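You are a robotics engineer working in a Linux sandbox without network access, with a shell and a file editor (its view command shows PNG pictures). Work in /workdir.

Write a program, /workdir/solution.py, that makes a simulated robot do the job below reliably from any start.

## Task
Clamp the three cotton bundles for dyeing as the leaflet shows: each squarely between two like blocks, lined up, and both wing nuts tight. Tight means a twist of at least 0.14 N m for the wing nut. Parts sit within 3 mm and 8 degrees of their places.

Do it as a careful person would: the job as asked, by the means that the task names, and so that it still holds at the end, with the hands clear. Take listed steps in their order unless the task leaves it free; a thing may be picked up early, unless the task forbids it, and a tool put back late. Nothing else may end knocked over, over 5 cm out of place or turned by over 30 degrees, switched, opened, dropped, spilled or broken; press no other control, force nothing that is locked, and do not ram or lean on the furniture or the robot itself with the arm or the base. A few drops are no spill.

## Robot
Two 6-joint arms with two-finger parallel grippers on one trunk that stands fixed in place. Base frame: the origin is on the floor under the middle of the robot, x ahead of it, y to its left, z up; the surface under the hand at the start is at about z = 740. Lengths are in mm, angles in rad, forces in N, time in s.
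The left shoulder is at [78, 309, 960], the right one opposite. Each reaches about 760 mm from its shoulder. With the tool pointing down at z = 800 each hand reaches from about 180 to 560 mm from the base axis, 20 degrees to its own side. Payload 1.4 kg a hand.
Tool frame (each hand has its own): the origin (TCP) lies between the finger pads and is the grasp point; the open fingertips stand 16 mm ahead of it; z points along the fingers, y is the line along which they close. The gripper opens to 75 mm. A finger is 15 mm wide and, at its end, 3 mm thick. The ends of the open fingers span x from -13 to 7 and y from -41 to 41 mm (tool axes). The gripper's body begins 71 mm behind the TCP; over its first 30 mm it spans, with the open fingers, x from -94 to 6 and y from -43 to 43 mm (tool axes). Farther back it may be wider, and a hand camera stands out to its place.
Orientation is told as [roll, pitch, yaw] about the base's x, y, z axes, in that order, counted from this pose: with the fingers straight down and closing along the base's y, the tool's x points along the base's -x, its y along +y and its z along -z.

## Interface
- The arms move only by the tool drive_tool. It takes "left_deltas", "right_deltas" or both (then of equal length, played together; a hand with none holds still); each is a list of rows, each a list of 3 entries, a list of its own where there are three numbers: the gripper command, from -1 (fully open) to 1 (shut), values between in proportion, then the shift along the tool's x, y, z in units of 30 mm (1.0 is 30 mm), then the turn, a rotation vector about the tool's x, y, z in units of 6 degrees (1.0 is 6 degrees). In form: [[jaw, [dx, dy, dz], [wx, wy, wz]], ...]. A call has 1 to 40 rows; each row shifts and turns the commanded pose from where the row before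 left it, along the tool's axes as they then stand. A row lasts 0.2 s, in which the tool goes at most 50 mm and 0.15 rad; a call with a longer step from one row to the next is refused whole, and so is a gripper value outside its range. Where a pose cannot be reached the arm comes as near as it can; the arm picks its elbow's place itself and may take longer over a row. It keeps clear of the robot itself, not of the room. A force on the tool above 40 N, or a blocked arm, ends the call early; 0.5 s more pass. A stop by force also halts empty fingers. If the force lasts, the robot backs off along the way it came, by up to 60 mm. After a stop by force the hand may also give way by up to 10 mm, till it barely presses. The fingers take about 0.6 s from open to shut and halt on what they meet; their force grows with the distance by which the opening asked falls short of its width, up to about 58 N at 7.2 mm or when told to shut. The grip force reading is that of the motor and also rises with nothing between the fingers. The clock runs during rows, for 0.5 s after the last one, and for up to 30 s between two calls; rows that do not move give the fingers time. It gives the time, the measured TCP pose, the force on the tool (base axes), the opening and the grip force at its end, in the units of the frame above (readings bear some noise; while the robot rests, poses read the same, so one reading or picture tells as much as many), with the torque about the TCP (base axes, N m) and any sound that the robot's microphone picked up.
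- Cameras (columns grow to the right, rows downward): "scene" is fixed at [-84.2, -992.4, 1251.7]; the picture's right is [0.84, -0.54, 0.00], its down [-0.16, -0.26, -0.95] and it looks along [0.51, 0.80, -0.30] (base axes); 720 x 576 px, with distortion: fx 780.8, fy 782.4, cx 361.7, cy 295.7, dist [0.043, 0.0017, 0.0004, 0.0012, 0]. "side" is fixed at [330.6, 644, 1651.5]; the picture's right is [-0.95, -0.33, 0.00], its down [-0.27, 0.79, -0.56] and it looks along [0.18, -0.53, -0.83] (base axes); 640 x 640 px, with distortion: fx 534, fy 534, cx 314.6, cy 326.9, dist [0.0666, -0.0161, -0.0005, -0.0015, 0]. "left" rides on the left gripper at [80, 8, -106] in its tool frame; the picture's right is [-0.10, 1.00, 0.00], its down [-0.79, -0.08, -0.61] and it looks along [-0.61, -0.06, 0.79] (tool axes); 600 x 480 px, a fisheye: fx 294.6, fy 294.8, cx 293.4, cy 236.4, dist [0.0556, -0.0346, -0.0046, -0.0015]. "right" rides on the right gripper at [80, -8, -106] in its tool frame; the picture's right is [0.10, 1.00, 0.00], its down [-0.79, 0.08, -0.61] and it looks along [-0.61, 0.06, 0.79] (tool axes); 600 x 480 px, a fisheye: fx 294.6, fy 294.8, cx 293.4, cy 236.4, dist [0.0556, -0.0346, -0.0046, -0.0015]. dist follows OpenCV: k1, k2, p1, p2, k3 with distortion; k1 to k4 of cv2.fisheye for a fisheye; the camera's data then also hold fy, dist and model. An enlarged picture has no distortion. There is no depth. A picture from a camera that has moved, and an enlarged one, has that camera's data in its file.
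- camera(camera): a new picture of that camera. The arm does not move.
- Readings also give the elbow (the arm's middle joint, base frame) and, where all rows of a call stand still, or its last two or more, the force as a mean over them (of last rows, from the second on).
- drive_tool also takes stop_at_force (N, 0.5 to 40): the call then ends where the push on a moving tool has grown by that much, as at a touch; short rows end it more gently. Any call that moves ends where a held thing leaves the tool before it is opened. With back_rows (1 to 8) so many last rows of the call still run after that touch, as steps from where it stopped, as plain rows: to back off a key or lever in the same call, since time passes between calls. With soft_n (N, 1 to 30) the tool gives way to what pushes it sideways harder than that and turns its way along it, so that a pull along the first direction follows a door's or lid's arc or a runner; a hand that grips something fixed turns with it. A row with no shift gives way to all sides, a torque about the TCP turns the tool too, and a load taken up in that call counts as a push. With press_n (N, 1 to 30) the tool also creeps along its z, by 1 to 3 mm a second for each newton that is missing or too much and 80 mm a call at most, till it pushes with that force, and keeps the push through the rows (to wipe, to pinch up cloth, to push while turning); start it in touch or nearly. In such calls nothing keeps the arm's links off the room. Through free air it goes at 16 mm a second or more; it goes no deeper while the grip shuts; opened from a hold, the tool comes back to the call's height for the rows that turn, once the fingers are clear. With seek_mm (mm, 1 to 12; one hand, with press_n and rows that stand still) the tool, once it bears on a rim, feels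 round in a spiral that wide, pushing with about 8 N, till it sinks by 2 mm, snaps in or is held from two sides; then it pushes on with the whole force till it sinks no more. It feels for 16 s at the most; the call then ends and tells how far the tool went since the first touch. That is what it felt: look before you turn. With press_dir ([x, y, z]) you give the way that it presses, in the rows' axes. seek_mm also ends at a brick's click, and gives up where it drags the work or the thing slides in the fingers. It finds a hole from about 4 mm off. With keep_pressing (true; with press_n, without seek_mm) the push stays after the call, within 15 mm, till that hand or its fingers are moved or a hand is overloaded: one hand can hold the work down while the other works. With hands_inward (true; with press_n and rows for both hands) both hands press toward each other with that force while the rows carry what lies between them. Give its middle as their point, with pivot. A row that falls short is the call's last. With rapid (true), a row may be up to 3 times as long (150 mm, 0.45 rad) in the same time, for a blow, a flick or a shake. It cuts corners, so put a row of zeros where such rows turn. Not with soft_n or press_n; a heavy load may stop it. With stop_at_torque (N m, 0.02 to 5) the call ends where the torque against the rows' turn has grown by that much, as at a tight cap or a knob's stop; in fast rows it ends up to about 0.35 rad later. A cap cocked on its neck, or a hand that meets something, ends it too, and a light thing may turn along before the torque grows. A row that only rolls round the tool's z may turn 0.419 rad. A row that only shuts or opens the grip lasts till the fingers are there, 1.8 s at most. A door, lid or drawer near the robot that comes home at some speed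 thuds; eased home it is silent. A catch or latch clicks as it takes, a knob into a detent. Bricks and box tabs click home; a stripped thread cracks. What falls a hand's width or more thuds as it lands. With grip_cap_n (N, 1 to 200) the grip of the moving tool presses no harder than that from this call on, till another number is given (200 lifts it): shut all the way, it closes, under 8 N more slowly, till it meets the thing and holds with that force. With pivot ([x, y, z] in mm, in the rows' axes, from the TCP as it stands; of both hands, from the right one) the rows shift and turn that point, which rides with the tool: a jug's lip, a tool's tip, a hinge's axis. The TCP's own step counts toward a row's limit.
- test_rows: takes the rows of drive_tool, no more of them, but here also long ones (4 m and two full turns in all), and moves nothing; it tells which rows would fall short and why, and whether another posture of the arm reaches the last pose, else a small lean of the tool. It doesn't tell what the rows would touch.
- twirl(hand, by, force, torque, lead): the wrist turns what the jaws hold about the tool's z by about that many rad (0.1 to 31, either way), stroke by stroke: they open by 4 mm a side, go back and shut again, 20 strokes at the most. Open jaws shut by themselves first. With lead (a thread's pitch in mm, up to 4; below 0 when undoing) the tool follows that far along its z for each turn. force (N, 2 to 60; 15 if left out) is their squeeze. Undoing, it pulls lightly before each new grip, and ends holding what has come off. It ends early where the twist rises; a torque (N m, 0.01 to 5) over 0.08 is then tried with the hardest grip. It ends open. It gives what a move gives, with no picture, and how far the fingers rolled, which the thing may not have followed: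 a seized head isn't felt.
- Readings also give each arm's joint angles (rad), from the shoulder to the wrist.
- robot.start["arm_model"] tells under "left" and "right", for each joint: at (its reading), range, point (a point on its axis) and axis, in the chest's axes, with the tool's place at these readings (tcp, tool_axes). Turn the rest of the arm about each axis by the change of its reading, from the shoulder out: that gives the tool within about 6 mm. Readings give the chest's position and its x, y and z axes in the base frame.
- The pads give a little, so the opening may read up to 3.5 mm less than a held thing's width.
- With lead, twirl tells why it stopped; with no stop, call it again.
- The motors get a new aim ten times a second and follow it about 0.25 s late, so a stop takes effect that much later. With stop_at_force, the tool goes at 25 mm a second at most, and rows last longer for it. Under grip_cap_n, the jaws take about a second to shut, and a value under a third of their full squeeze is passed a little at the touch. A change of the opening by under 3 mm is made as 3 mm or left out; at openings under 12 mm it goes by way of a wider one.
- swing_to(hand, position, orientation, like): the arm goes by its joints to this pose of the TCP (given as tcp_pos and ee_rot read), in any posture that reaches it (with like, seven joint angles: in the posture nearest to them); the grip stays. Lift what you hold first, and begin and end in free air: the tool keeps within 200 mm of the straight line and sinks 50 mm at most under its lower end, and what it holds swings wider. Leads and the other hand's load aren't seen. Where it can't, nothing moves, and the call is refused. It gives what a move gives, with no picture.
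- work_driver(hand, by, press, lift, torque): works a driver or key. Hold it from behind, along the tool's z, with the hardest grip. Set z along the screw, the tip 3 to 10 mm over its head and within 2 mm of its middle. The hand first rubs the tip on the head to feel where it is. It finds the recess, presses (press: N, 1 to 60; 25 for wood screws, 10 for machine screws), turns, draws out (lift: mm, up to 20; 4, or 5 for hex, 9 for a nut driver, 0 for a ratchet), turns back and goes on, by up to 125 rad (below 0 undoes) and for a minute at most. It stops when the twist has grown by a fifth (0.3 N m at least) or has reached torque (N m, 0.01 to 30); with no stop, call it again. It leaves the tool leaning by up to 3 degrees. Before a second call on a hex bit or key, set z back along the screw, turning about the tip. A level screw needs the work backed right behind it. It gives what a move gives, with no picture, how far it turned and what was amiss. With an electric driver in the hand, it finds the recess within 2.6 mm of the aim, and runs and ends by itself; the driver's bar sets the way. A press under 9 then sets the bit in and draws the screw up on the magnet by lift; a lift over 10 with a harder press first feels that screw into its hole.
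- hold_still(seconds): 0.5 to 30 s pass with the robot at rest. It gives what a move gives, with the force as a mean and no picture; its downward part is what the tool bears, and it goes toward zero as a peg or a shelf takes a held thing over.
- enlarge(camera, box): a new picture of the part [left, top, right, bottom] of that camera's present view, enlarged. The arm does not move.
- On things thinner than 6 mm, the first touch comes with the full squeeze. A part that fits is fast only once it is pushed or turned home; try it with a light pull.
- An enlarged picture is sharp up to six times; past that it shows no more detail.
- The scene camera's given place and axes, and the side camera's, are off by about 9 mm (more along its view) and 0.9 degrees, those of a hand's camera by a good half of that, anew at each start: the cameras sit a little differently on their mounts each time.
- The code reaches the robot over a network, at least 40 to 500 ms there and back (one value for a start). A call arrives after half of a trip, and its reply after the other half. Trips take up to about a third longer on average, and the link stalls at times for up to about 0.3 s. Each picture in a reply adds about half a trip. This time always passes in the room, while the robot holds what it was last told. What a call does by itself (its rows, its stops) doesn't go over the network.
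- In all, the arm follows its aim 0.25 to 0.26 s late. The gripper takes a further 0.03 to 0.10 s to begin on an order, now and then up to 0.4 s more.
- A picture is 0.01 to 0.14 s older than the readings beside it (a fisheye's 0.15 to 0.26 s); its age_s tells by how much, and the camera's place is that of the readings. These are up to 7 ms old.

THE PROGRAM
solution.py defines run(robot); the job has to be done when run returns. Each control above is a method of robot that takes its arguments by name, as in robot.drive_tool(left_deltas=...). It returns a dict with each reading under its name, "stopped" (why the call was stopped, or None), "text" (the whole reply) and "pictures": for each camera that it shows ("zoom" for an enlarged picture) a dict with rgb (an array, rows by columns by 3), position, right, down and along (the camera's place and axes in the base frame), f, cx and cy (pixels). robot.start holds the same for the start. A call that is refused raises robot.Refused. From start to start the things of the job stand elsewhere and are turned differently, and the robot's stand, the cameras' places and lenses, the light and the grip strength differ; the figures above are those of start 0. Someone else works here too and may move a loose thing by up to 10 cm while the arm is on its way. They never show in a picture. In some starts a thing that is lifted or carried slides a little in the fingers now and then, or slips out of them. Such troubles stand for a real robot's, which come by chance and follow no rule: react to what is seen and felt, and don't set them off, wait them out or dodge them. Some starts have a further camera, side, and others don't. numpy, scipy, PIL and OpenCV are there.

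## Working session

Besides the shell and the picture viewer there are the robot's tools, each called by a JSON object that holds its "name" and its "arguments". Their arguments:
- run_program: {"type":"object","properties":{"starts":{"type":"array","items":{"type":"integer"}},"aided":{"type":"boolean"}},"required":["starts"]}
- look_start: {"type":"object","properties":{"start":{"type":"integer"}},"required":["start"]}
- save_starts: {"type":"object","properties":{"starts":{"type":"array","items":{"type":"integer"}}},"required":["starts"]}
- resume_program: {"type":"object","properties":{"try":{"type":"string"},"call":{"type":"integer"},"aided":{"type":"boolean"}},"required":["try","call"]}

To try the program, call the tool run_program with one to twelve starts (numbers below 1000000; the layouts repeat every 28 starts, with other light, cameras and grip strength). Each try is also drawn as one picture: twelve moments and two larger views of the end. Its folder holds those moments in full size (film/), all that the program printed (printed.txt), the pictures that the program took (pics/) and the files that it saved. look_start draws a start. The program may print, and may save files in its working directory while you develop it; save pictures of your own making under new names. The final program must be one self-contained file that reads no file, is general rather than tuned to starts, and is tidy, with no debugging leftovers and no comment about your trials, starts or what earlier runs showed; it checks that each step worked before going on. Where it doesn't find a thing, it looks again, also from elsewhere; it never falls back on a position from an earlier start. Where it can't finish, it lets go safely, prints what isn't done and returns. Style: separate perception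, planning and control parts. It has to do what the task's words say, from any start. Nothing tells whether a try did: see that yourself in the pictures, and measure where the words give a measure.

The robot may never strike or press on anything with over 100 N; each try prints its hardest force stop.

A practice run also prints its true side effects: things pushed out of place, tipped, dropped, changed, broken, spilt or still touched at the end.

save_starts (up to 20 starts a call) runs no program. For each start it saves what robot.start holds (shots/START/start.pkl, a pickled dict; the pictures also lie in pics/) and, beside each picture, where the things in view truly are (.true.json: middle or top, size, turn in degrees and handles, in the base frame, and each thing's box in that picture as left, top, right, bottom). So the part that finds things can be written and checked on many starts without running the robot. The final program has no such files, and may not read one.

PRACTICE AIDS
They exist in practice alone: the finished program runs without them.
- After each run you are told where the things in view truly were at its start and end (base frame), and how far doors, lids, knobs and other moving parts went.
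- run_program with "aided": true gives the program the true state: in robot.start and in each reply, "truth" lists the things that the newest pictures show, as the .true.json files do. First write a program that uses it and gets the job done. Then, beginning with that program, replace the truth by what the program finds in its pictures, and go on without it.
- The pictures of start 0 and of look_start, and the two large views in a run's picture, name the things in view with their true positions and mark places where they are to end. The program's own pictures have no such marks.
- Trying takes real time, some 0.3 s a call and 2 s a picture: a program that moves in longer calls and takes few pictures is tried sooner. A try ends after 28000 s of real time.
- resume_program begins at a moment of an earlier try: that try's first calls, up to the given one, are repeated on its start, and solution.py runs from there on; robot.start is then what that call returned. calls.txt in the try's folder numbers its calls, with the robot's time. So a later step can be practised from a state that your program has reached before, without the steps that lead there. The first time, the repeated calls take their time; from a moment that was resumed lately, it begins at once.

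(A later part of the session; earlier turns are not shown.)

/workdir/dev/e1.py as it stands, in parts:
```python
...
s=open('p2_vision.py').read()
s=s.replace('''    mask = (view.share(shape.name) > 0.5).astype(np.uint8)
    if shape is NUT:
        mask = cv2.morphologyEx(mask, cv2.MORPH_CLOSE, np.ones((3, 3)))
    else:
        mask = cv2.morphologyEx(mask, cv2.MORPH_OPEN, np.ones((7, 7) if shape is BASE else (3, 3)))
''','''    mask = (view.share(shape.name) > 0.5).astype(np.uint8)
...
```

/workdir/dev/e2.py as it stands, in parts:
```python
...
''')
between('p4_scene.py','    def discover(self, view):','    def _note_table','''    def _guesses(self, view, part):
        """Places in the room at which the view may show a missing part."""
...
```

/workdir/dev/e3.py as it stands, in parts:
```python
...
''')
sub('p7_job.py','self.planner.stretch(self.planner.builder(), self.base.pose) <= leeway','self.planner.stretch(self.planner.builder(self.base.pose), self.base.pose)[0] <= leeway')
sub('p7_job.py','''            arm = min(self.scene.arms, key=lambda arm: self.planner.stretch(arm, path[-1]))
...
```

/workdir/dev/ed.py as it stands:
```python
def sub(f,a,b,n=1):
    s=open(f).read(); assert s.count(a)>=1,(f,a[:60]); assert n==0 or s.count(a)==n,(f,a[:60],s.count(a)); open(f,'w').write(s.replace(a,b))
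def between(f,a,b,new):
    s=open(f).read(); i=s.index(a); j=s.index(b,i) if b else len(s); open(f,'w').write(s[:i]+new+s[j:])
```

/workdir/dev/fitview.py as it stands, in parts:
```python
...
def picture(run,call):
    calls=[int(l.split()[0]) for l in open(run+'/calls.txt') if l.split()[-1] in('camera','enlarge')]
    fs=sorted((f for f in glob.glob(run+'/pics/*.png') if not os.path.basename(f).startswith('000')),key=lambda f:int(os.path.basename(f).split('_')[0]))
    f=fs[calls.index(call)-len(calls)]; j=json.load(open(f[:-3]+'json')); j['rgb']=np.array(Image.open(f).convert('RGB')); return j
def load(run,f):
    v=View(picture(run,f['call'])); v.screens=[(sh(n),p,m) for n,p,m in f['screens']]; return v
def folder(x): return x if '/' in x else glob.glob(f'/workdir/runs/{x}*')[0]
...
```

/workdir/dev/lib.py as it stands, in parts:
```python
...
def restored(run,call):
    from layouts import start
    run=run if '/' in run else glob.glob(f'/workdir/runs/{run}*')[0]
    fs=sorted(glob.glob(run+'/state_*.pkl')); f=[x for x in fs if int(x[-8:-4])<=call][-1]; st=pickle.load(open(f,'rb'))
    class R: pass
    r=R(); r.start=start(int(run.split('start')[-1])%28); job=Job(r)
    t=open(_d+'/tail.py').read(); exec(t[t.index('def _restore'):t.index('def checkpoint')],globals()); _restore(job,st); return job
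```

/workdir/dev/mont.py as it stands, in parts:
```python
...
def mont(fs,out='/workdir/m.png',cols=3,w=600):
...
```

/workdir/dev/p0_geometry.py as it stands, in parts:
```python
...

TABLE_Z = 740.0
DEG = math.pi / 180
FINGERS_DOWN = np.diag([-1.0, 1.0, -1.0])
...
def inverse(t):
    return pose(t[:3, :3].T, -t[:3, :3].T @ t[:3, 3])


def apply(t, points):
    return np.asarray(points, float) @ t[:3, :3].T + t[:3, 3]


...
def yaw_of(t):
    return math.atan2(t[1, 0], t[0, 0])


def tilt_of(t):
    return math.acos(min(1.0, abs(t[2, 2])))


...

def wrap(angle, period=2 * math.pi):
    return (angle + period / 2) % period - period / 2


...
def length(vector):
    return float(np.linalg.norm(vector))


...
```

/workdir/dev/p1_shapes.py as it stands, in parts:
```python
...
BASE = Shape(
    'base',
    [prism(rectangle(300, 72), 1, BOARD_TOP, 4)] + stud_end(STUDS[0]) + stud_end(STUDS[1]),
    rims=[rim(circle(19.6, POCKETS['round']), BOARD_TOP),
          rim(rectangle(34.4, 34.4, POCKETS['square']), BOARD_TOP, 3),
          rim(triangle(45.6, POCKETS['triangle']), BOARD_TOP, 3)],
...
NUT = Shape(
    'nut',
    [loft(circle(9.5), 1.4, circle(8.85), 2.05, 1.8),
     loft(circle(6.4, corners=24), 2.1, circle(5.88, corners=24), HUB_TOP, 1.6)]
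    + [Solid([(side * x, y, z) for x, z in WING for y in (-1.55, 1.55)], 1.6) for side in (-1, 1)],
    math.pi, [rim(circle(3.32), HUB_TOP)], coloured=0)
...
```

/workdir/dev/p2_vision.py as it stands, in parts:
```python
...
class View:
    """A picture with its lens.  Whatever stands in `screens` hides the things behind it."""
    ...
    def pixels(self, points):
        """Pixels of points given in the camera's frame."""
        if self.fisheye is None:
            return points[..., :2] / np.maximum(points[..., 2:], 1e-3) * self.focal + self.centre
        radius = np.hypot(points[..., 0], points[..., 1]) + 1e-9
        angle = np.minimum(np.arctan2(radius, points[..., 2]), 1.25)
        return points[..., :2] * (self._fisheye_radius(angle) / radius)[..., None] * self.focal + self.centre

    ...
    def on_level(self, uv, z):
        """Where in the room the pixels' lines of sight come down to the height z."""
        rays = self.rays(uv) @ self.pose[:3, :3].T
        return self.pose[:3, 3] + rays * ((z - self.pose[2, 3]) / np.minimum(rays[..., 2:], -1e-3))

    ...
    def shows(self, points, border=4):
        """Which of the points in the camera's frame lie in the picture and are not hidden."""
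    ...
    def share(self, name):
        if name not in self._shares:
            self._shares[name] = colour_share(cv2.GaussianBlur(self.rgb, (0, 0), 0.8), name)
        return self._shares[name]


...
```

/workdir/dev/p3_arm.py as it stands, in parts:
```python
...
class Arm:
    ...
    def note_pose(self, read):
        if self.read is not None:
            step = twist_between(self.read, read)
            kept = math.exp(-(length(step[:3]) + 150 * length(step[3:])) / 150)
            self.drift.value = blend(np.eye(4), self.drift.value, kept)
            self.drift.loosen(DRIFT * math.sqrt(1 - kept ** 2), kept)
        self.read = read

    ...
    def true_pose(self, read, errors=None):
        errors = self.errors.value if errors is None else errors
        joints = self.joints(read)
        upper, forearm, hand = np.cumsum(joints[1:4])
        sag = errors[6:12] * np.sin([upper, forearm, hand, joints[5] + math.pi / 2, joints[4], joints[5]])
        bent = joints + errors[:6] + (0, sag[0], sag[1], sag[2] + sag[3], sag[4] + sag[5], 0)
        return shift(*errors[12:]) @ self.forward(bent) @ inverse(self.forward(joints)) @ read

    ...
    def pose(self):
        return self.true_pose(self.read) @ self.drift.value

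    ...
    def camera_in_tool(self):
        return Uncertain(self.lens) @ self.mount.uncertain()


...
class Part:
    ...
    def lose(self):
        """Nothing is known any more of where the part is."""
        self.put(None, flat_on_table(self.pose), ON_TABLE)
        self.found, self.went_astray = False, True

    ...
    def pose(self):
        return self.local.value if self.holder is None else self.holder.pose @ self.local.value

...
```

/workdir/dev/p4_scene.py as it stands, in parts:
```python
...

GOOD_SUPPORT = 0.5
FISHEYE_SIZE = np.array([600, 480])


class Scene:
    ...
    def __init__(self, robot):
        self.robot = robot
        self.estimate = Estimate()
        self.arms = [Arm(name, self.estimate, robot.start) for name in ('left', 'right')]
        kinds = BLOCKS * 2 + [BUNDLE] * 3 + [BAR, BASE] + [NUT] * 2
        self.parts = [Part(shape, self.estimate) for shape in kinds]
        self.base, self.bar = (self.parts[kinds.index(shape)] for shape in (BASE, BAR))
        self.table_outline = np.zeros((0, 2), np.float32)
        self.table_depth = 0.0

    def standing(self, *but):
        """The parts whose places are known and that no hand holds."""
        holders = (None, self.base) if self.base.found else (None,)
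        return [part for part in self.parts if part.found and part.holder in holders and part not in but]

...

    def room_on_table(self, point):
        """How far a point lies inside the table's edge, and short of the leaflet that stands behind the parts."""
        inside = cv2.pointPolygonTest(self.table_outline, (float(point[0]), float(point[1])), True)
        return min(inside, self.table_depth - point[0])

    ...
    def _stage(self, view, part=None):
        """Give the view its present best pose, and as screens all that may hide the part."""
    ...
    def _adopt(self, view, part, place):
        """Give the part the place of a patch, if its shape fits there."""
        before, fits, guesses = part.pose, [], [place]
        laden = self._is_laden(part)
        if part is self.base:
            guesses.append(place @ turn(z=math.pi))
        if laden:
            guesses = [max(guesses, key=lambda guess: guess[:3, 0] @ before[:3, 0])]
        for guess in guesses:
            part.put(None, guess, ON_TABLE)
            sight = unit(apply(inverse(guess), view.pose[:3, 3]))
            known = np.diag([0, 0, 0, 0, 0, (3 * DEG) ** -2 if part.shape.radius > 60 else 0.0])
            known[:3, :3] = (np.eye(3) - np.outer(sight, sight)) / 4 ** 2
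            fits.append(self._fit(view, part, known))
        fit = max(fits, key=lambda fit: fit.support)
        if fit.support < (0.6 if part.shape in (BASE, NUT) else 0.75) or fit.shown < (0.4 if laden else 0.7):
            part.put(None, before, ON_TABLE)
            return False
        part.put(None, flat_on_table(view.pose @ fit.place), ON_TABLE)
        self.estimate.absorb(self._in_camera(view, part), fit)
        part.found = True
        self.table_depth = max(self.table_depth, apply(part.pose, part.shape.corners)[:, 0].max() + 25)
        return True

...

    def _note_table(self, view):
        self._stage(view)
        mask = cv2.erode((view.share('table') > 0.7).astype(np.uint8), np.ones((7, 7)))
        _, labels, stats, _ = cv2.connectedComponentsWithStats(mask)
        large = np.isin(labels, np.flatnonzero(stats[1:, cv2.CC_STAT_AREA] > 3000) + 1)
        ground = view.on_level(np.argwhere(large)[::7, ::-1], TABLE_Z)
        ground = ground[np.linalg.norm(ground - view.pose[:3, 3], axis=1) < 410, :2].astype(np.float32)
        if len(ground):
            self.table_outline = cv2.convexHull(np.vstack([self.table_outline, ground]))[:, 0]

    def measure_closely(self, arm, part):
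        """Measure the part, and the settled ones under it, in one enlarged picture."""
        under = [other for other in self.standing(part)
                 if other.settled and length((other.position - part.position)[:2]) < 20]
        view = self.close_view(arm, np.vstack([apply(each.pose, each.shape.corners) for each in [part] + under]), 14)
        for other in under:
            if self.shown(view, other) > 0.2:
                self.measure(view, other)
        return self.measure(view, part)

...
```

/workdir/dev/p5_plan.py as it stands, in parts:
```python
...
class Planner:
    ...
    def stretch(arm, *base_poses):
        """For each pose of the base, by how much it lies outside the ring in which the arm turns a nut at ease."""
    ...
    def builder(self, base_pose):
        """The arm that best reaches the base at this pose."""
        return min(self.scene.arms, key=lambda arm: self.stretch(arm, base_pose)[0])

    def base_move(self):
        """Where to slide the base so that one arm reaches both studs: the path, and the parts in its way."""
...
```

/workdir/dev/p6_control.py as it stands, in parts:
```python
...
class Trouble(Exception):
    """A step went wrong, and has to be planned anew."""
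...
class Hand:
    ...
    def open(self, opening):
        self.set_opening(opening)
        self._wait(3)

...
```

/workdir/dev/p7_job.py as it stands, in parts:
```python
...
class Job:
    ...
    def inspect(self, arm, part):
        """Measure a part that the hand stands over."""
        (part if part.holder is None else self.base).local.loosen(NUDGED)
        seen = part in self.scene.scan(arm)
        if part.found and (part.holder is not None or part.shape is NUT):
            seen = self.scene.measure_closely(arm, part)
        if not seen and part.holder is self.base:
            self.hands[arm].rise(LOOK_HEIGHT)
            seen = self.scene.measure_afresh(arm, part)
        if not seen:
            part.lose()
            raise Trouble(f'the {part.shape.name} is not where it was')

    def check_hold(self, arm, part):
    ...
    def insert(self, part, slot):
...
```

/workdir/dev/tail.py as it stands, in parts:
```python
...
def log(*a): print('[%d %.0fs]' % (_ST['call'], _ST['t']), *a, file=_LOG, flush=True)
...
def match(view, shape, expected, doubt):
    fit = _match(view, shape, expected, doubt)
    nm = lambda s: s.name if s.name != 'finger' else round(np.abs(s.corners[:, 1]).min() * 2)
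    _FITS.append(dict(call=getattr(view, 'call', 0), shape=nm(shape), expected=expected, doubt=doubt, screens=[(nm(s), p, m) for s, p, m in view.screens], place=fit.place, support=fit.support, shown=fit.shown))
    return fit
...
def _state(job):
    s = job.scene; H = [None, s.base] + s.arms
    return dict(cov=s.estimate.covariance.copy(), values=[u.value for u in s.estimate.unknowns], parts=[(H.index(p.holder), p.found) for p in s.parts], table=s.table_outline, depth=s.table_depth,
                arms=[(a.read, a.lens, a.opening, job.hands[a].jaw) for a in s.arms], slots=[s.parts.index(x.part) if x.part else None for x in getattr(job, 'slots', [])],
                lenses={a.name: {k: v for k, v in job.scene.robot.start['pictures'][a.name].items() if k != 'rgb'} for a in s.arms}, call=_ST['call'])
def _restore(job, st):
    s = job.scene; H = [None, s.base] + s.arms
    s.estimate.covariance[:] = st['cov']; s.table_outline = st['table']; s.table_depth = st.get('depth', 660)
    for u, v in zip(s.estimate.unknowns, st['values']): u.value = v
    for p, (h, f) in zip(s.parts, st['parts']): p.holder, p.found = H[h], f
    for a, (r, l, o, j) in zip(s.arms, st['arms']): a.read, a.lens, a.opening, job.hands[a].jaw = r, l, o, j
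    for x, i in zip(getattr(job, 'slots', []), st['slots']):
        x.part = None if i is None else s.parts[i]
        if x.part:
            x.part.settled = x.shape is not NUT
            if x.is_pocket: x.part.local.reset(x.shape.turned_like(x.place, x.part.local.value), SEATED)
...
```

View /workdir/m.png

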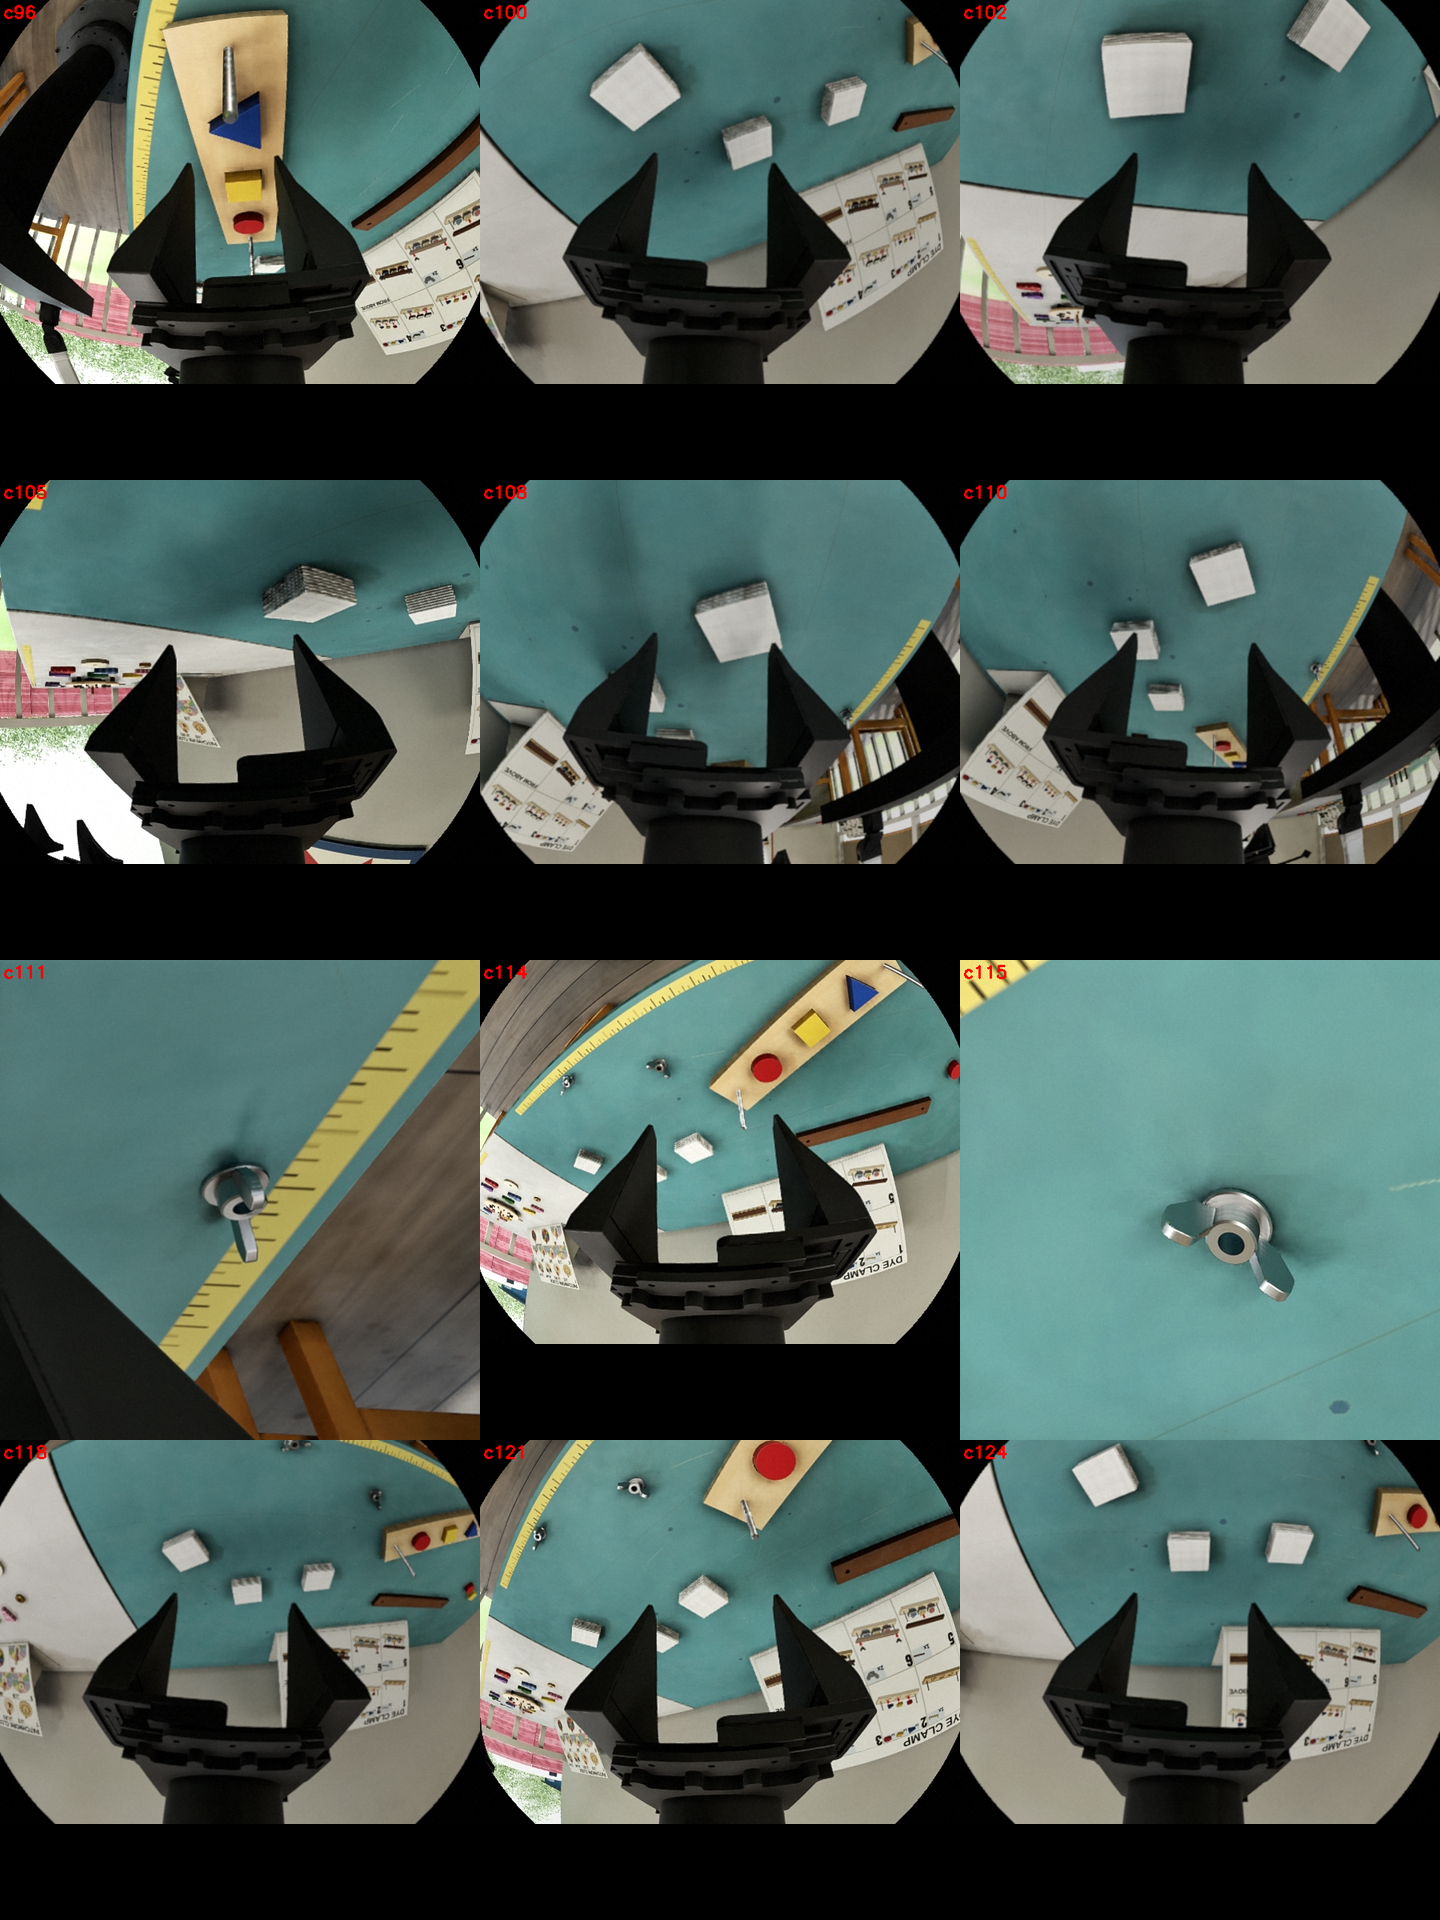

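```bash
cd /workdir/dev; export OMP_NUM_THREADS=1 OPENBLAS_NUM_THREADS=1; cat > /tmp/b.py <<'E'
import sys; sys.path.insert(0,'/workdir/dev')
from fitview import *
run=folder('089_start333')
L=[l.split() for l in open(run+'/calls.txt')]
calls=[(int(l[0]),float(l[1]),l[-1]) for l in L if l[-1] in('camera','enlarge')]
fs=sorted((f for f in glob.glob(run+'/pics/*.json') if not os.path.basename(f).startswith('000')),key=lambda f:int(os.path.basename(f).split('_')[0]))
print(len(calls),len(fs))
for (c,t,k),f in zip(calls,fs[-len(calls):]):
    if k=='camera' and (t<70 or 900<t<1130):
        j=json.load(open(f)); print(c,int(t),os.path.basename(f)[4:-5],np.round(j['position']).astype(int),end=' | ')
E
python /tmp/b.py; echo; sed -n 1,140p p2_vision.py
```

```text
450 450
2 1 left [ 210  425 1089] | 4 7 right [ 257 -214 1090] | 9 22 left [ 273  218 1004] | 11 30 left [388 168 988] | 13 36 left [ 341  381 1006] | 15 42 right [ 282 -223 1011] | 17 46 right [ 399 -180  989] | 19 51 right [ 342 -391 1007] | 21 58 left [301 201 887] | 499 917 right [ 321 -337  890] | 505 928 right [233 -63 888] | 513 949 left [228 -58 889] | 516 953 left [226 -57 957] | 518 958 left [ 277  207 1010] | 521 968 right [ 286 -226 1010] | 524 978 left [386 162 986] | 528 990 right [ 398 -180  988] | 531 999 left [ 343  379 1009] | 534 1005 right [ 341 -394 1010] | 536 1011 left [265  84 976] | 539 1023 right [ 283 -100  980] | 542 1032 left [236 300 987] | 544 1037 right [ 238 -318  991] | 546 1041 left [238 434 976] | 548 1046 right [ 238 -446  980] | 550 1051 left [445 298 945] | 553 1060 right [ 448 -321  947] | 556 1073 left [ 297 -127  850] | 562 1086 left [258  32 852] | 569 1099 left [272  15 888] | 572 1103 left [271  14 958] | 574 1108 left [ 277  210 1007] | 577 1117 right [ 287 -226 1011] |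 580 1127 left [386 164 987] | 

# ======================================================================================
# Perception: fitting shapes to pictures
# ======================================================================================

def ramp(value, low, high):
    return np.clip((value - low) / (high - low), 0, 1)


def colour_share(rgb, name):
    """How much each pixel looks like the named kind of part, or like the table (0 to 1)."""
    r, g, b = np.moveaxis(rgb, -1, 0)
    top = rgb.max(-1) + 8
    if name == 'table':
        return ramp((np.minimum(g, b) - r) / top, 0.08, 0.20) * ramp((b - g) / top, 0.36, 0.24)
    if name == 'round':
        return ramp((r - g) / top, 0.15, 0.45) * ramp((g - b) / (np.abs(r - b) + 8), 0.22, 0.12)
    if name == 'square':
        return ramp((np.minimum(r, g) - b) / top, 0.28, 0.42) * ramp((r - g) / top, 0.32, 0.22)
    if name == 'triangle':
        return ramp((b - np.maximum(r, g)) / top, 0.16, 0.34)
    if name == 'bundle':
        return ramp((top - 8 - rgb.min(-1)) / top, 0.25, 0.13) * ramp(top, 70, 110)
    if name == 'bar':
        return ramp((r - g) / top, 0.03, 0.18) * ramp((g - b) / (np.abs(r - b) + 4), 0.03, 0.13)
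    if name == 'finger':
        return ramp(top, 75, 45)
    if name == 'base':
        return ramp((r - g) / top, -0.14, -0.04) * ramp(top, 50, 80)
    return 1 - colour_share(rgb, 'table')


def sample(image, uv):
    uv = np.ascontiguousarray(uv, np.float32)
    return cv2.remap(image, uv[..., 0], uv[..., 1], cv2.INTER_LINEAR, borderMode=cv2.BORDER_REPLICATE)


class View:
    """A picture with its lens.  Whatever stands in `screens` hides the things behind it."""

    def __init__(self, picture):
        self.rgb = np.asarray(picture['rgb'], np.float32)
        self.focal = np.array([picture['f'], picture.get('fy', picture['f'])])
        self.centre = np.array([picture['cx'], picture['cy']])
        self.fisheye = picture['dist'] if picture.get('model') == 'fisheye' else None
        self.size = np.array(self.rgb.shape[1::-1])
        axes = np.column_stack([picture['right'], picture['down'], picture['along']])
        self.pose = pose(Rotation.from_matrix(axes).as_matrix(), picture['position'])
        self.screens = []                # (shape, pose in the camera's frame, margin)
        self.depth_error = 0.0           # of a distance told from a thing's size, as a share of it
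        self._shares = {}

    def _fisheye_radius(self, angle):
        return angle * np.polyval([*self.fisheye[::-1], 1.0], angle * angle)

    def pixels(self, points):
        """Pixels of points given in the camera's frame."""
        if self.fisheye is None:
            return points[..., :2] / np.maximum(points[..., 2:], 1e-3) * self.focal + self.centre
        radius = np.hypot(points[..., 0], points[..., 1]) + 1e-9
        angle = np.minimum(np.arctan2(radius, points[..., 2]), 1.25)
        return points[..., :2] * (self._fisheye_radius(angle) / radius)[..., None] * self.focal + self.centre

    def rays(self, uv):
        flat = (np.asarray(uv, float) - self.centre) / self.focal
        if self.fisheye is None:
            return unit(np.concatenate([flat, np.ones_like(flat[..., :1])], -1))
        angles = np.linspace(0, 1.25, 200)
        angle = np.interp(np.linalg.norm(flat, axis=-1), self._fisheye_radius(angles), angles)
        return np.concatenate([unit(flat) * np.sin(angle)[..., None], np.cos(angle)[..., None]], -1)

    def on_level(self, uv, z):
        """Where in the room the pixels' lines of sight come down to the height z."""
        rays = self.rays(uv) @ self.pose[:3, :3].T
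        return self.pose[:3, 3] + rays * ((z - self.pose[2, 3]) / np.minimum(rays[..., 2:], -1e-3))

    def scale(self, point):
        """Pixels to a millimetre at a point in the camera's frame."""
        return self.focal[0] / length(point)

    def shows(self, points, border=4):
        """Which of the points in the camera's frame lie in the picture and are not hidden."""
        uv = self.pixels(points)
        seen = ((uv >= border) & (uv < self.size - border)).all(1) & (unit(points)[:, 2] > 0.5)
        for shape, place, margin in self.screens:
            back = inverse(place)
            seen &= ~shape.hides(back[:3, 3], apply(back, points), margin)
        return seen

    def share(self, name):
        if name not in self._shares:
            self._shares[name] = colour_share(cv2.GaussianBlur(self.rgb, (0, 0), 0.8), name)
        return self._shares[name]


@dataclass
class Edges:
    """The edge points of a shape that a view shows; normals point outward on the outline."""
    points: np.ndarray
    uv: np.ndarray
    normals: np.ndarray
    outline: np.ndarray
    half_widths: np.ndarray              # in pixels, where a point is the middle of a rod
    shown: float                         # their share of all the edges that face the camera


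def project_edges(view, shape, place):
    rows = shape.edges(inverse(place)[:3, 3])
    seen = view.shows(apply(place, rows[:, :3]))
    points, tangents, outward, radii = np.split(rows[seen], (3, 6, 9), axis=1)
    in_camera = apply(place, points)
    uv = view.pixels(in_camera)
    along = unit(view.pixels(apply(place, points + 0.1 * tangents)) - uv)
    normals = along[:, ::-1] * (1, -1)
    side = ((view.pixels(apply(place, points + 0.1 * outward)) - uv) * normals).sum(1)
    normals[side < 0] *= -1
    sideways = unit(np.cross(in_camera, tangents @ place[:3, :3].T))
    half_widths = np.abs(((view.pixels(in_camera + radii * sideways) - uv) * normals).sum(1))
    return Edges(points, uv, normals, outward.any(1), half_widths, float(seen.mean()))


def colour_slope(view, uv, normals, offsets):
    """The colour along each normal at evenly spaced offsets, and its rate of change."""
    line = uv[:, None] + normals[:, None] * offsets[:, None]
    along = (normals[:, ::-1] * (1, -1))[:, None]
    profile = sum(sample(view.rgb, line + k * along) for k in (-1.2, 0, 1.2)) / 3
    step = offsets[1] - offsets[0]
    return profile, gaussian_filter1d(profile, 0.8 / step, axis=1, order=1) / step


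def edge_strength(view, uv, normals, offsets):
    profile, slope = colour_slope(view, uv, normals, offsets)
    return np.linalg.norm(slope, axis=2) * np.sqrt(150 / (profile.max(2) + 25))


def rod_strength(view, uv, normals, half_widths, offsets):
    """How well a grey strip of the given width on a coloured ground fits at each offset."""
    def colour_at(across):
        line = uv[:, None] + normals[:, None] * (offsets + across[:, None])[..., None]
        along = (normals[:, ::-1] * (1, -1))[:, None]
```

```bash
cd /workdir/dev; export OMP_NUM_THREADS=1 OPENBLAS_NUM_THREADS=1; cat > /tmp/b.py <<'E'
import sys; sys.path.insert(0,'/workdir/dev')
from fitview import *
run=folder('089_start333')
L=[l.split() for l in open(run+'/calls.txt')]
calls=[int(l[0]) for l in L if l[-1]=='camera' and int(l[0])<506]
worst=[]
for c in calls:
    j=picture(run,c); v=View(j)
    mask=cv2.erode((v.share('table')>0.7).astype(np.uint8),np.ones((7,7)))
    _,labels,stats,_=cv2.connectedComponentsWithStats(mask)
    large=np.isin(labels,np.flatnonzero(stats[1:,cv2.CC_STAT_AREA]>3000)+1)
    g=v.on_level(np.argwhere(large)[::7,::-1],TABLE_Z); g=g[np.linalg.norm(g-v.pose[:3,3],axis=1)<410]
    if len(g): worst.append((round(g[:,0].min()),c,round(g[g[:,0].argmin(),1]),int((g[:,0]<340).sum())))
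print(sorted(worst)[:14]); print([w for w in worst if w[1]<25])
ims=[]
for c in [sorted(worst)[0][1],sorted(worst)[1][1],505]:
    j=picture(run,c); v=View(j); im=j['rgb'].copy(); m=v.share('table')>0.7; im[m]=(im[m]*0.5+(128,0,128)).astype(np.uint8); cv2.putText(im,'c%d'%c,(4,22),0,.7,(255,0,0),2); ims.append(im)
mont(ims,cols=3,w=600)
E
python /tmp/b.py
```

```text
[(273, 277, -166, 116), (329, 505, 232, 124), (336, 245, 103, 34), (338, 212, 130, 2), (348, 404, 352, 0), (349, 4, -28, 0), (349, 21, 447, 0), (350, 90, 294, 0), (350, 386, 327, 0), (350, 395, 326, 0), (351, 84, 285, 0), (351, 87, 290, 0), (351, 96, 285, 0), (351, 389, 303, 0)]
[(357, 2, 545, 0), (349, 4, -28, 0), (383, 9, 407, 0), (392, 11, 80, 0), (367, 13, 658, 0), (385, 15, 60, 0), (384, 17, 139, 0), (367, 19, -480, 0), (349, 21, 447, 0)]
```

View /workdir/m.png

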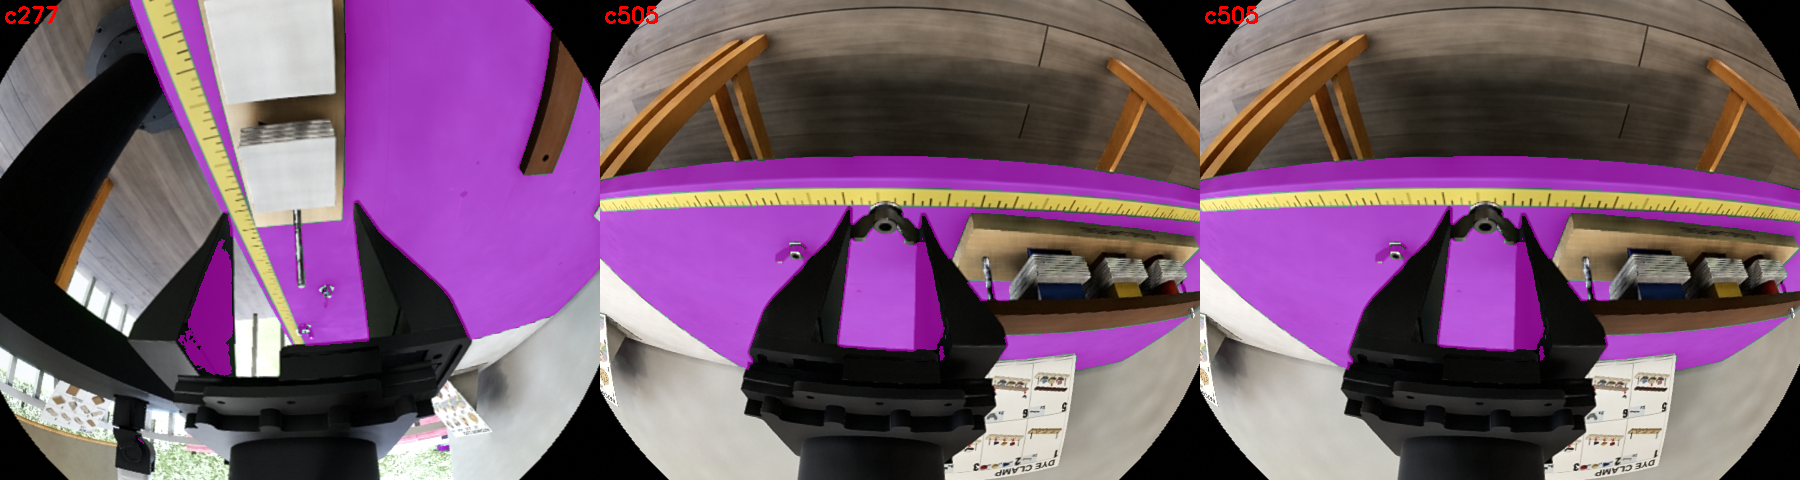

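```bash
cd /workdir/dev; export OMP_NUM_THREADS=1 OPENBLAS_NUM_THREADS=1; cat > /tmp/c.py <<'E'
import sys,re; sys.path.insert(0,'/workdir/dev')
from lib import *
from layouts import start
out=[]
for run in sorted(glob.glob('/workdir/runs/08[26]_*')+glob.glob('/workdir/runs/090_*')):
    fs=sorted(glob.glob(run+'/state_*.pkl'))
    T=pickle.load(open(run+'/truths.pkl','rb'))[-1][1] if os.path.exists(run+'/truths.pkl') else []
    m=[t for t in T if 'medallion' in t['name']]
    if not m: continue
    edge=m[0]['centre'][0]-150
    r=[]
    for f in (fs[0],fs[-1]):
        o=pickle.load(open(f,'rb'))['table']
        r.append(max(edge-x for x in range(150,500,2) for y in (-200,0,200) if cv2.pointPolygonTest(o,(x,y),False)>=0))
    out.append('%s:%d/%d'%(run[-3:],*r))
print('overhang of outline after survey / at end'); print(*out)
rows=[]
for run in sorted(glob.glob('/workdir/runs/0[5-9]*')):
    if not os.path.exists(run+'/log.txt'): continue
    for l in open(run+'/log.txt'):
        m=re.match(r'\[(\d+) \S+\]\s+adopt #(\d+) (\w+) \d+ OK sup (\S+) shown (\S+) d (\d+) \((\S+) (\S+) (\S+)\|(\S+) (\S+) (\S+)\) err \[\s*(\S+)\s+(\S+)',l)
        if m:
            g=m.groups(); rows.append((math.hypot(float(g[9]),float(g[10])),math.hypot(float(g[12]),float(g[13])),run[14:],int(g[0]),int(g[1]),g[2],float(g[3]),float(g[4]),int(g[5])))
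print(len(rows),'adoptions; tilt percentiles',np.percentile([r[0] for r in rows],[50,90,99]))
for r in sorted(rows,reverse=True)[:16]: print('%.1f err %.0f'%r[:2],*r[2:])
print('by error'); 
for r in sorted(rows,key=lambda r:-r[1])[:12]: print('%.1f err %.0f'%r[:2],*r[2:])
E
python /tmp/c.py
```

```text
overhang of outline after survey / at end
293:-15/9 302:-5/-1 303:-17/-11 304:3/5 305:17/19 306:5/5 307:-21/-21 310:-15/7 311:31/31 312:15/17 313:-15/-13 314:13/75 315:-3/-3 316:-3/3 317:7/9 318:7/9 319:-7/-5 320:-11/1 321:-13/3 322:-7/5 323:-5/3 324:-7/1 325:59/59 333:17/17
1552 adoptions; tilt percentiles [1.32 3.3  7.69]
21.8 err 83 063_start240 4 22 bundle 0.87 1.0 368
20.3 err 75 090_start325 4 19 bundle 0.86 0.89 464
13.4 err 398 090_start325 4 26 bar 0.84 0.72 453
12.0 err 52 063_start240 4 25 bundle 0.9 1.0 370
10.2 err 33 063_start250 4 22 bundle 0.98 1.0 407
9.5 err 14 086_start315 2 7 round 0.89 1.0 375
9.3 err 15 066_start259 2 7 round 0.92 1.0 403
9.3 err 15 064_start259 2 7 round 0.92 1.0 403
8.6 err 20 082_start303 4 23 bundle 0.93 1.0 434
8.5 err 17 063_start231 474 832 bundle 0.8 0.9 398
8.5 err 23 058_start136 2 7 square 0.91 1.0 408
8.4 err 11 063_start231 2 7 round 0.95 1.0 413
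8.3 err 25 086_start322 6 24 bundle 0.98 1.0 433
8.1 err 22 062_start210 4 22 bundle 0.98 1.0 397
8.0 err 12 063_start231 305 514 bundle 0.8 0.91 402
7.9 err 7 052_start119 2 7 round 0.93 1.0 372
by error
13.4 err 398 090_start325 4 26 bar 0.84 0.72 453
2.4 err 87 090_start325 57 156 bundle 0.75 0.85 413
21.8 err 83 063_start240 4 22 bundle 0.87 1.0 368
20.3 err 75 090_start325 4 19 bundle 0.86 0.89 464
2.2 err 73 082_start302 2 13 base 0.75 0.72 519
2.0 err 73 058_start129 35 93 bundle 0.91 1.0 335
3.2 err 72 058_start129 19 56 bundle 0.94 1.0 340
2.0 err 69 065_start289 2 15 bar 0.86 0.72 492
1.1 err 68 082_start302 2 8 round 0.94 1.0 550
0.3 err 67 064_start257 344 575 nut 0.73 1.0 530
1.1 err 58 082_start302 2 11 triangle 0.94 1.0 504
1.9 err 57 066_start261 2 15 bar 0.85 0.73 514
```

```bash
cd /workdir/dev; export OMP_NUM_THREADS=1 OPENBLAS_NUM_THREADS=1; rm -rf ../dev_bak_089; mkdir ../dev_bak_089; cp p[0-9]_*.py ../dev_bak_089/; python - <<'E'
from ed import *
sub('p0_geometry.py','''def wrap(angle''','''def down_to(z, eye, rays):
    """Where rays, given in the axes of the pose from which they start, come down to the height z."""
    rays = rays @ eye[:3, :3].T
    return eye[:3, 3] + rays * ((z - eye[2, 3]) / np.minimum(rays[..., 2:], -1e-3))


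def wrap(angle''')
sub('p0_geometry.py','TABLE_Z = 740.0\n','TABLE_Z, TABLE_THICKNESS = 740.0, 35.0\n')
sub('p2_vision.py','''        rays = self.rays(uv) @ self.pose[:3, :3].T
        return self.pose[:3, 3] + rays * ((z - self.pose[2, 3]) / np.minimum(rays[..., 2:], -1e-3))
''','''        return down_to(z, self.pose, self.rays(uv))
''')
f='p4_scene.py'
sub(f,'''GOOD_SUPPORT = 0.5
''','''GOOD_SUPPORT = 0.5
MOST_CAMERA_TILT = 12 * DEG              # from its reckoned pose; a fit that needs more is a false one
''')
sub(f,'''        self.table_outline = np.zeros((0, 2), np.float32)
''','''        self.table_sights = []           # arm, its reading, and its camera's rays to the rim of the top in view
        self.table_outline = np.zeros((0, 2), np.float32)
''')
sub(f,'''    def room_on_table(self''','''    def has_double(self, part):
        """Whether a like part is known to stand in the same place, so that one thing has been taken for two."""
        return any(other.shape is part.shape and length(other.position - part.position) < 10
                   for other in self.standing(part))

    def room_on_table(self''')
sub(f,'''        if fit.support < (0.6 if part.shape in (BASE, NUT) else 0.75) or fit.shown < (0.4 if laden else 0.7):
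''','''        if fit.support < (0.6 if part.shape in (BASE, NUT) else 0.75) or fit.shown < (0.4 if laden else 0.7) \\
                or tilt_of(view.pose @ fit.place) > MOST_CAMERA_TILT:
''')
between(f,'    def _note_table(self','    def measure_closely','''    def _table_top(self, view):
        """Points of the table's top that the view shows.

        A finger that mirrors the table has its colour too, and so has its front, below which the colour ends.
        """
        self._stage(view)
        mask = cv2.erode((view.share('table') > 0.7).astype(np.uint8), np.ones((7, 7)))
        _, labels, stats, _ = cv2.connectedComponentsWithStats(mask)
        large = np.isin(labels, np.flatnonzero(stats[1:, cv2.CC_STAT_AREA] > 3000) + 1)
        ground = view.on_level(np.argwhere(large)[::11, ::-1], TABLE_Z)
        points, below = (apply(inverse(view.pose), ground - (0, 0, depth)) for depth in (0, TABLE_THICKNESS))
        columns, rows = np.clip(view.pixels(below), 0, view.size - 1).astype(int).T
        return ground[view.shows(points) & (np.linalg.norm(points, axis=1) < 410) & large[rows, columns]]

    def _note_table(self, view):
        """Draw the table's outline anew from this view and the earlier ones, by what is now known of the arms."""
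        top = self._table_top(view)
        if len(top):
            corners = top[cv2.convexHull(top[:, :2].astype(np.float32), returnPoints=False)[:, 0]]
            self.table_sights.append((view.arm, view.arm.read, apply(inverse(view.pose), corners)))
            ground = np.vstack([down_to(TABLE_Z, arm.true_pose(read) @ arm.camera_in_tool().value, rays)
                                for arm, read, rays in self.table_sights])
            self.table_outline = cv2.convexHull(ground[:, :2].astype(np.float32))[:, 0]

''')
sub('p7_job.py','''        if not seen:
            part.lose()
            raise Trouble(f'the {part.shape.name} is not where it was')
''','''        if not seen or self.scene.has_double(part):
            part.lose()
            raise Trouble(f'the {part.shape.name} is not where it was')
''')
sub('tail.py',"table=s.table_outline,","table=s.table_outline, sights=[(s.arms.index(a), r, x) for a, r, x in s.table_sights],")
sub('tail.py',"s.table_depth = st.get('depth', 660)","s.table_depth = st.get('depth', 660); s.table_sights = [(s.arms[a], r, x) for a, r, x in st.get('sights', [])]")
E
cat > /tmp/d.py <<'E'
import sys,re,time; sys.path.insert(0,'/workdir/dev')
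from fitview import *
def over(o,edge): return max(edge-x for x in range(150,500,2) for y in (-200,0,200) if cv2.pointPolygonTest(o,(x,y),False)>=0)
for run in sorted(glob.glob('/workdir/runs/08[26]_*')+glob.glob('/workdir/runs/090_*')):
    fs=sorted(glob.glob(run+'/state_*.pkl')); c0=int(fs[0][-8:-4])
    T=pickle.load(open(run+'/truths.pkl','rb'))[-1][1]
    m=[t for t in T if 'medallion' in t['name']]
    if not m: continue
    edge=m[0]['centre'][0]-150
    job=restored(run,c0); s=job.scene
    old=s.table_outline
    need=job.planner.stretch(job.planner.builder(s.base.pose),s.base.pose)[0]>0
    g0=job.planner.base_move() if need else None
    TR=pickle.load(open(run+'/trace.pkl','rb'))
    for c,n,r,p,k in TR:
        if n=='camera' and c<=c0:
            v=View(picture(run,c)); v.arm=s.arms[k['camera']=='right']; v.arm.note_pose(v.pose@inverse(v.arm.lens)); v.arm.opening=75
            s._note_table(v)
    g1=job.planner.base_move() if need else None
    d=lambda g: 'none' if g[0] is None else '%d %d %d way%d'%(*g[0][-1][:2,3],yaw_of(g[0][-1])/DEG,len(g[1]))
    print(run[-3:],'%d -> %d'%(over(old,edge),over(s.table_outline,edge)),'area %.0f -> %.0f'%(cv2.contourArea(old)/1e3,cv2.contourArea(s.table_outline)/1e3),(d(g0)+' | '+d(g1)) if need else '',flush=True)
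E
time python /tmp/d.py
```

```text
293 -15 -> -7 area 440 -> 438 396 304 -56 way0 | 396 304 -56 way0
302 -5 -> -11 area 420 -> 400 
303 -17 -> -15 area 516 -> 499 402 -30 124 way0 | 422 -50 124 way1
304 3 -> -21 area 494 -> 466 420 231 -68 way0 | 440 251 -68 way0
305 17 -> -1 area 427 -> 408 414 147 -91 way0 | 414 147 -91 way0
306 5 -> -11 area 516 -> 493 394 370 -119 way0 | 394 370 -119 way0
307 -21 -> -29 area 444 -> 430 455 139 68 way0 | 455 139 68 way0
310 -15 -> -29 area 395 -> 379 385 143 96 way0 | 405 143 96 way0
311 31 -> -9 area 410 -> 361 419 263 119 way0 | 439 263 107 way0
312 15 -> -9 area 356 -> 321 412 168 -85 way0 | 452 168 -98 way0
313 -15 -> -19 area 480 -> 480 
314 13 -> -11 area 462 -> 425 
315 -3 -> -11 area 478 -> 454 
316 -3 -> -5 area 493 -> 490 329 45 -95 way0 | 329 45 -95 way0
317 7 -> -7 area 464 -> 459 
318 7 -> -29 area 361 -> 322 433 269 111 way0 | 433 269 96 way0
319 -7 -> -9 area 473 -> 471 378 107 32 way0 | 418 187 -77 way0
320 -11 -> -19 area 554 -> 547 462 188 75 way0 | 462 188 75 way0
321 -13 -> -9 area 431 -> 427 397 304 -56 way0 | 397 304 -56 way0
322 -7 -> -19 area 452 -> 441 420 128 -101 way0 | 420 128 -101 way0
323 -5 -> -7 area 467 -> 466 384 152 105 way0 | 384 152 105 way0
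324 -7 -> -5 area 507 -> 507 
325 59 -> 47 area 423 -> 428 416 267 128 way0 | 416 247 116 way0
333 17 -> -1 area 427 -> 401 393 107 -90 way0 | 413 147 -90 way1
real	0m31.352s
user	0m30.487s
sys	0m0.557s
```

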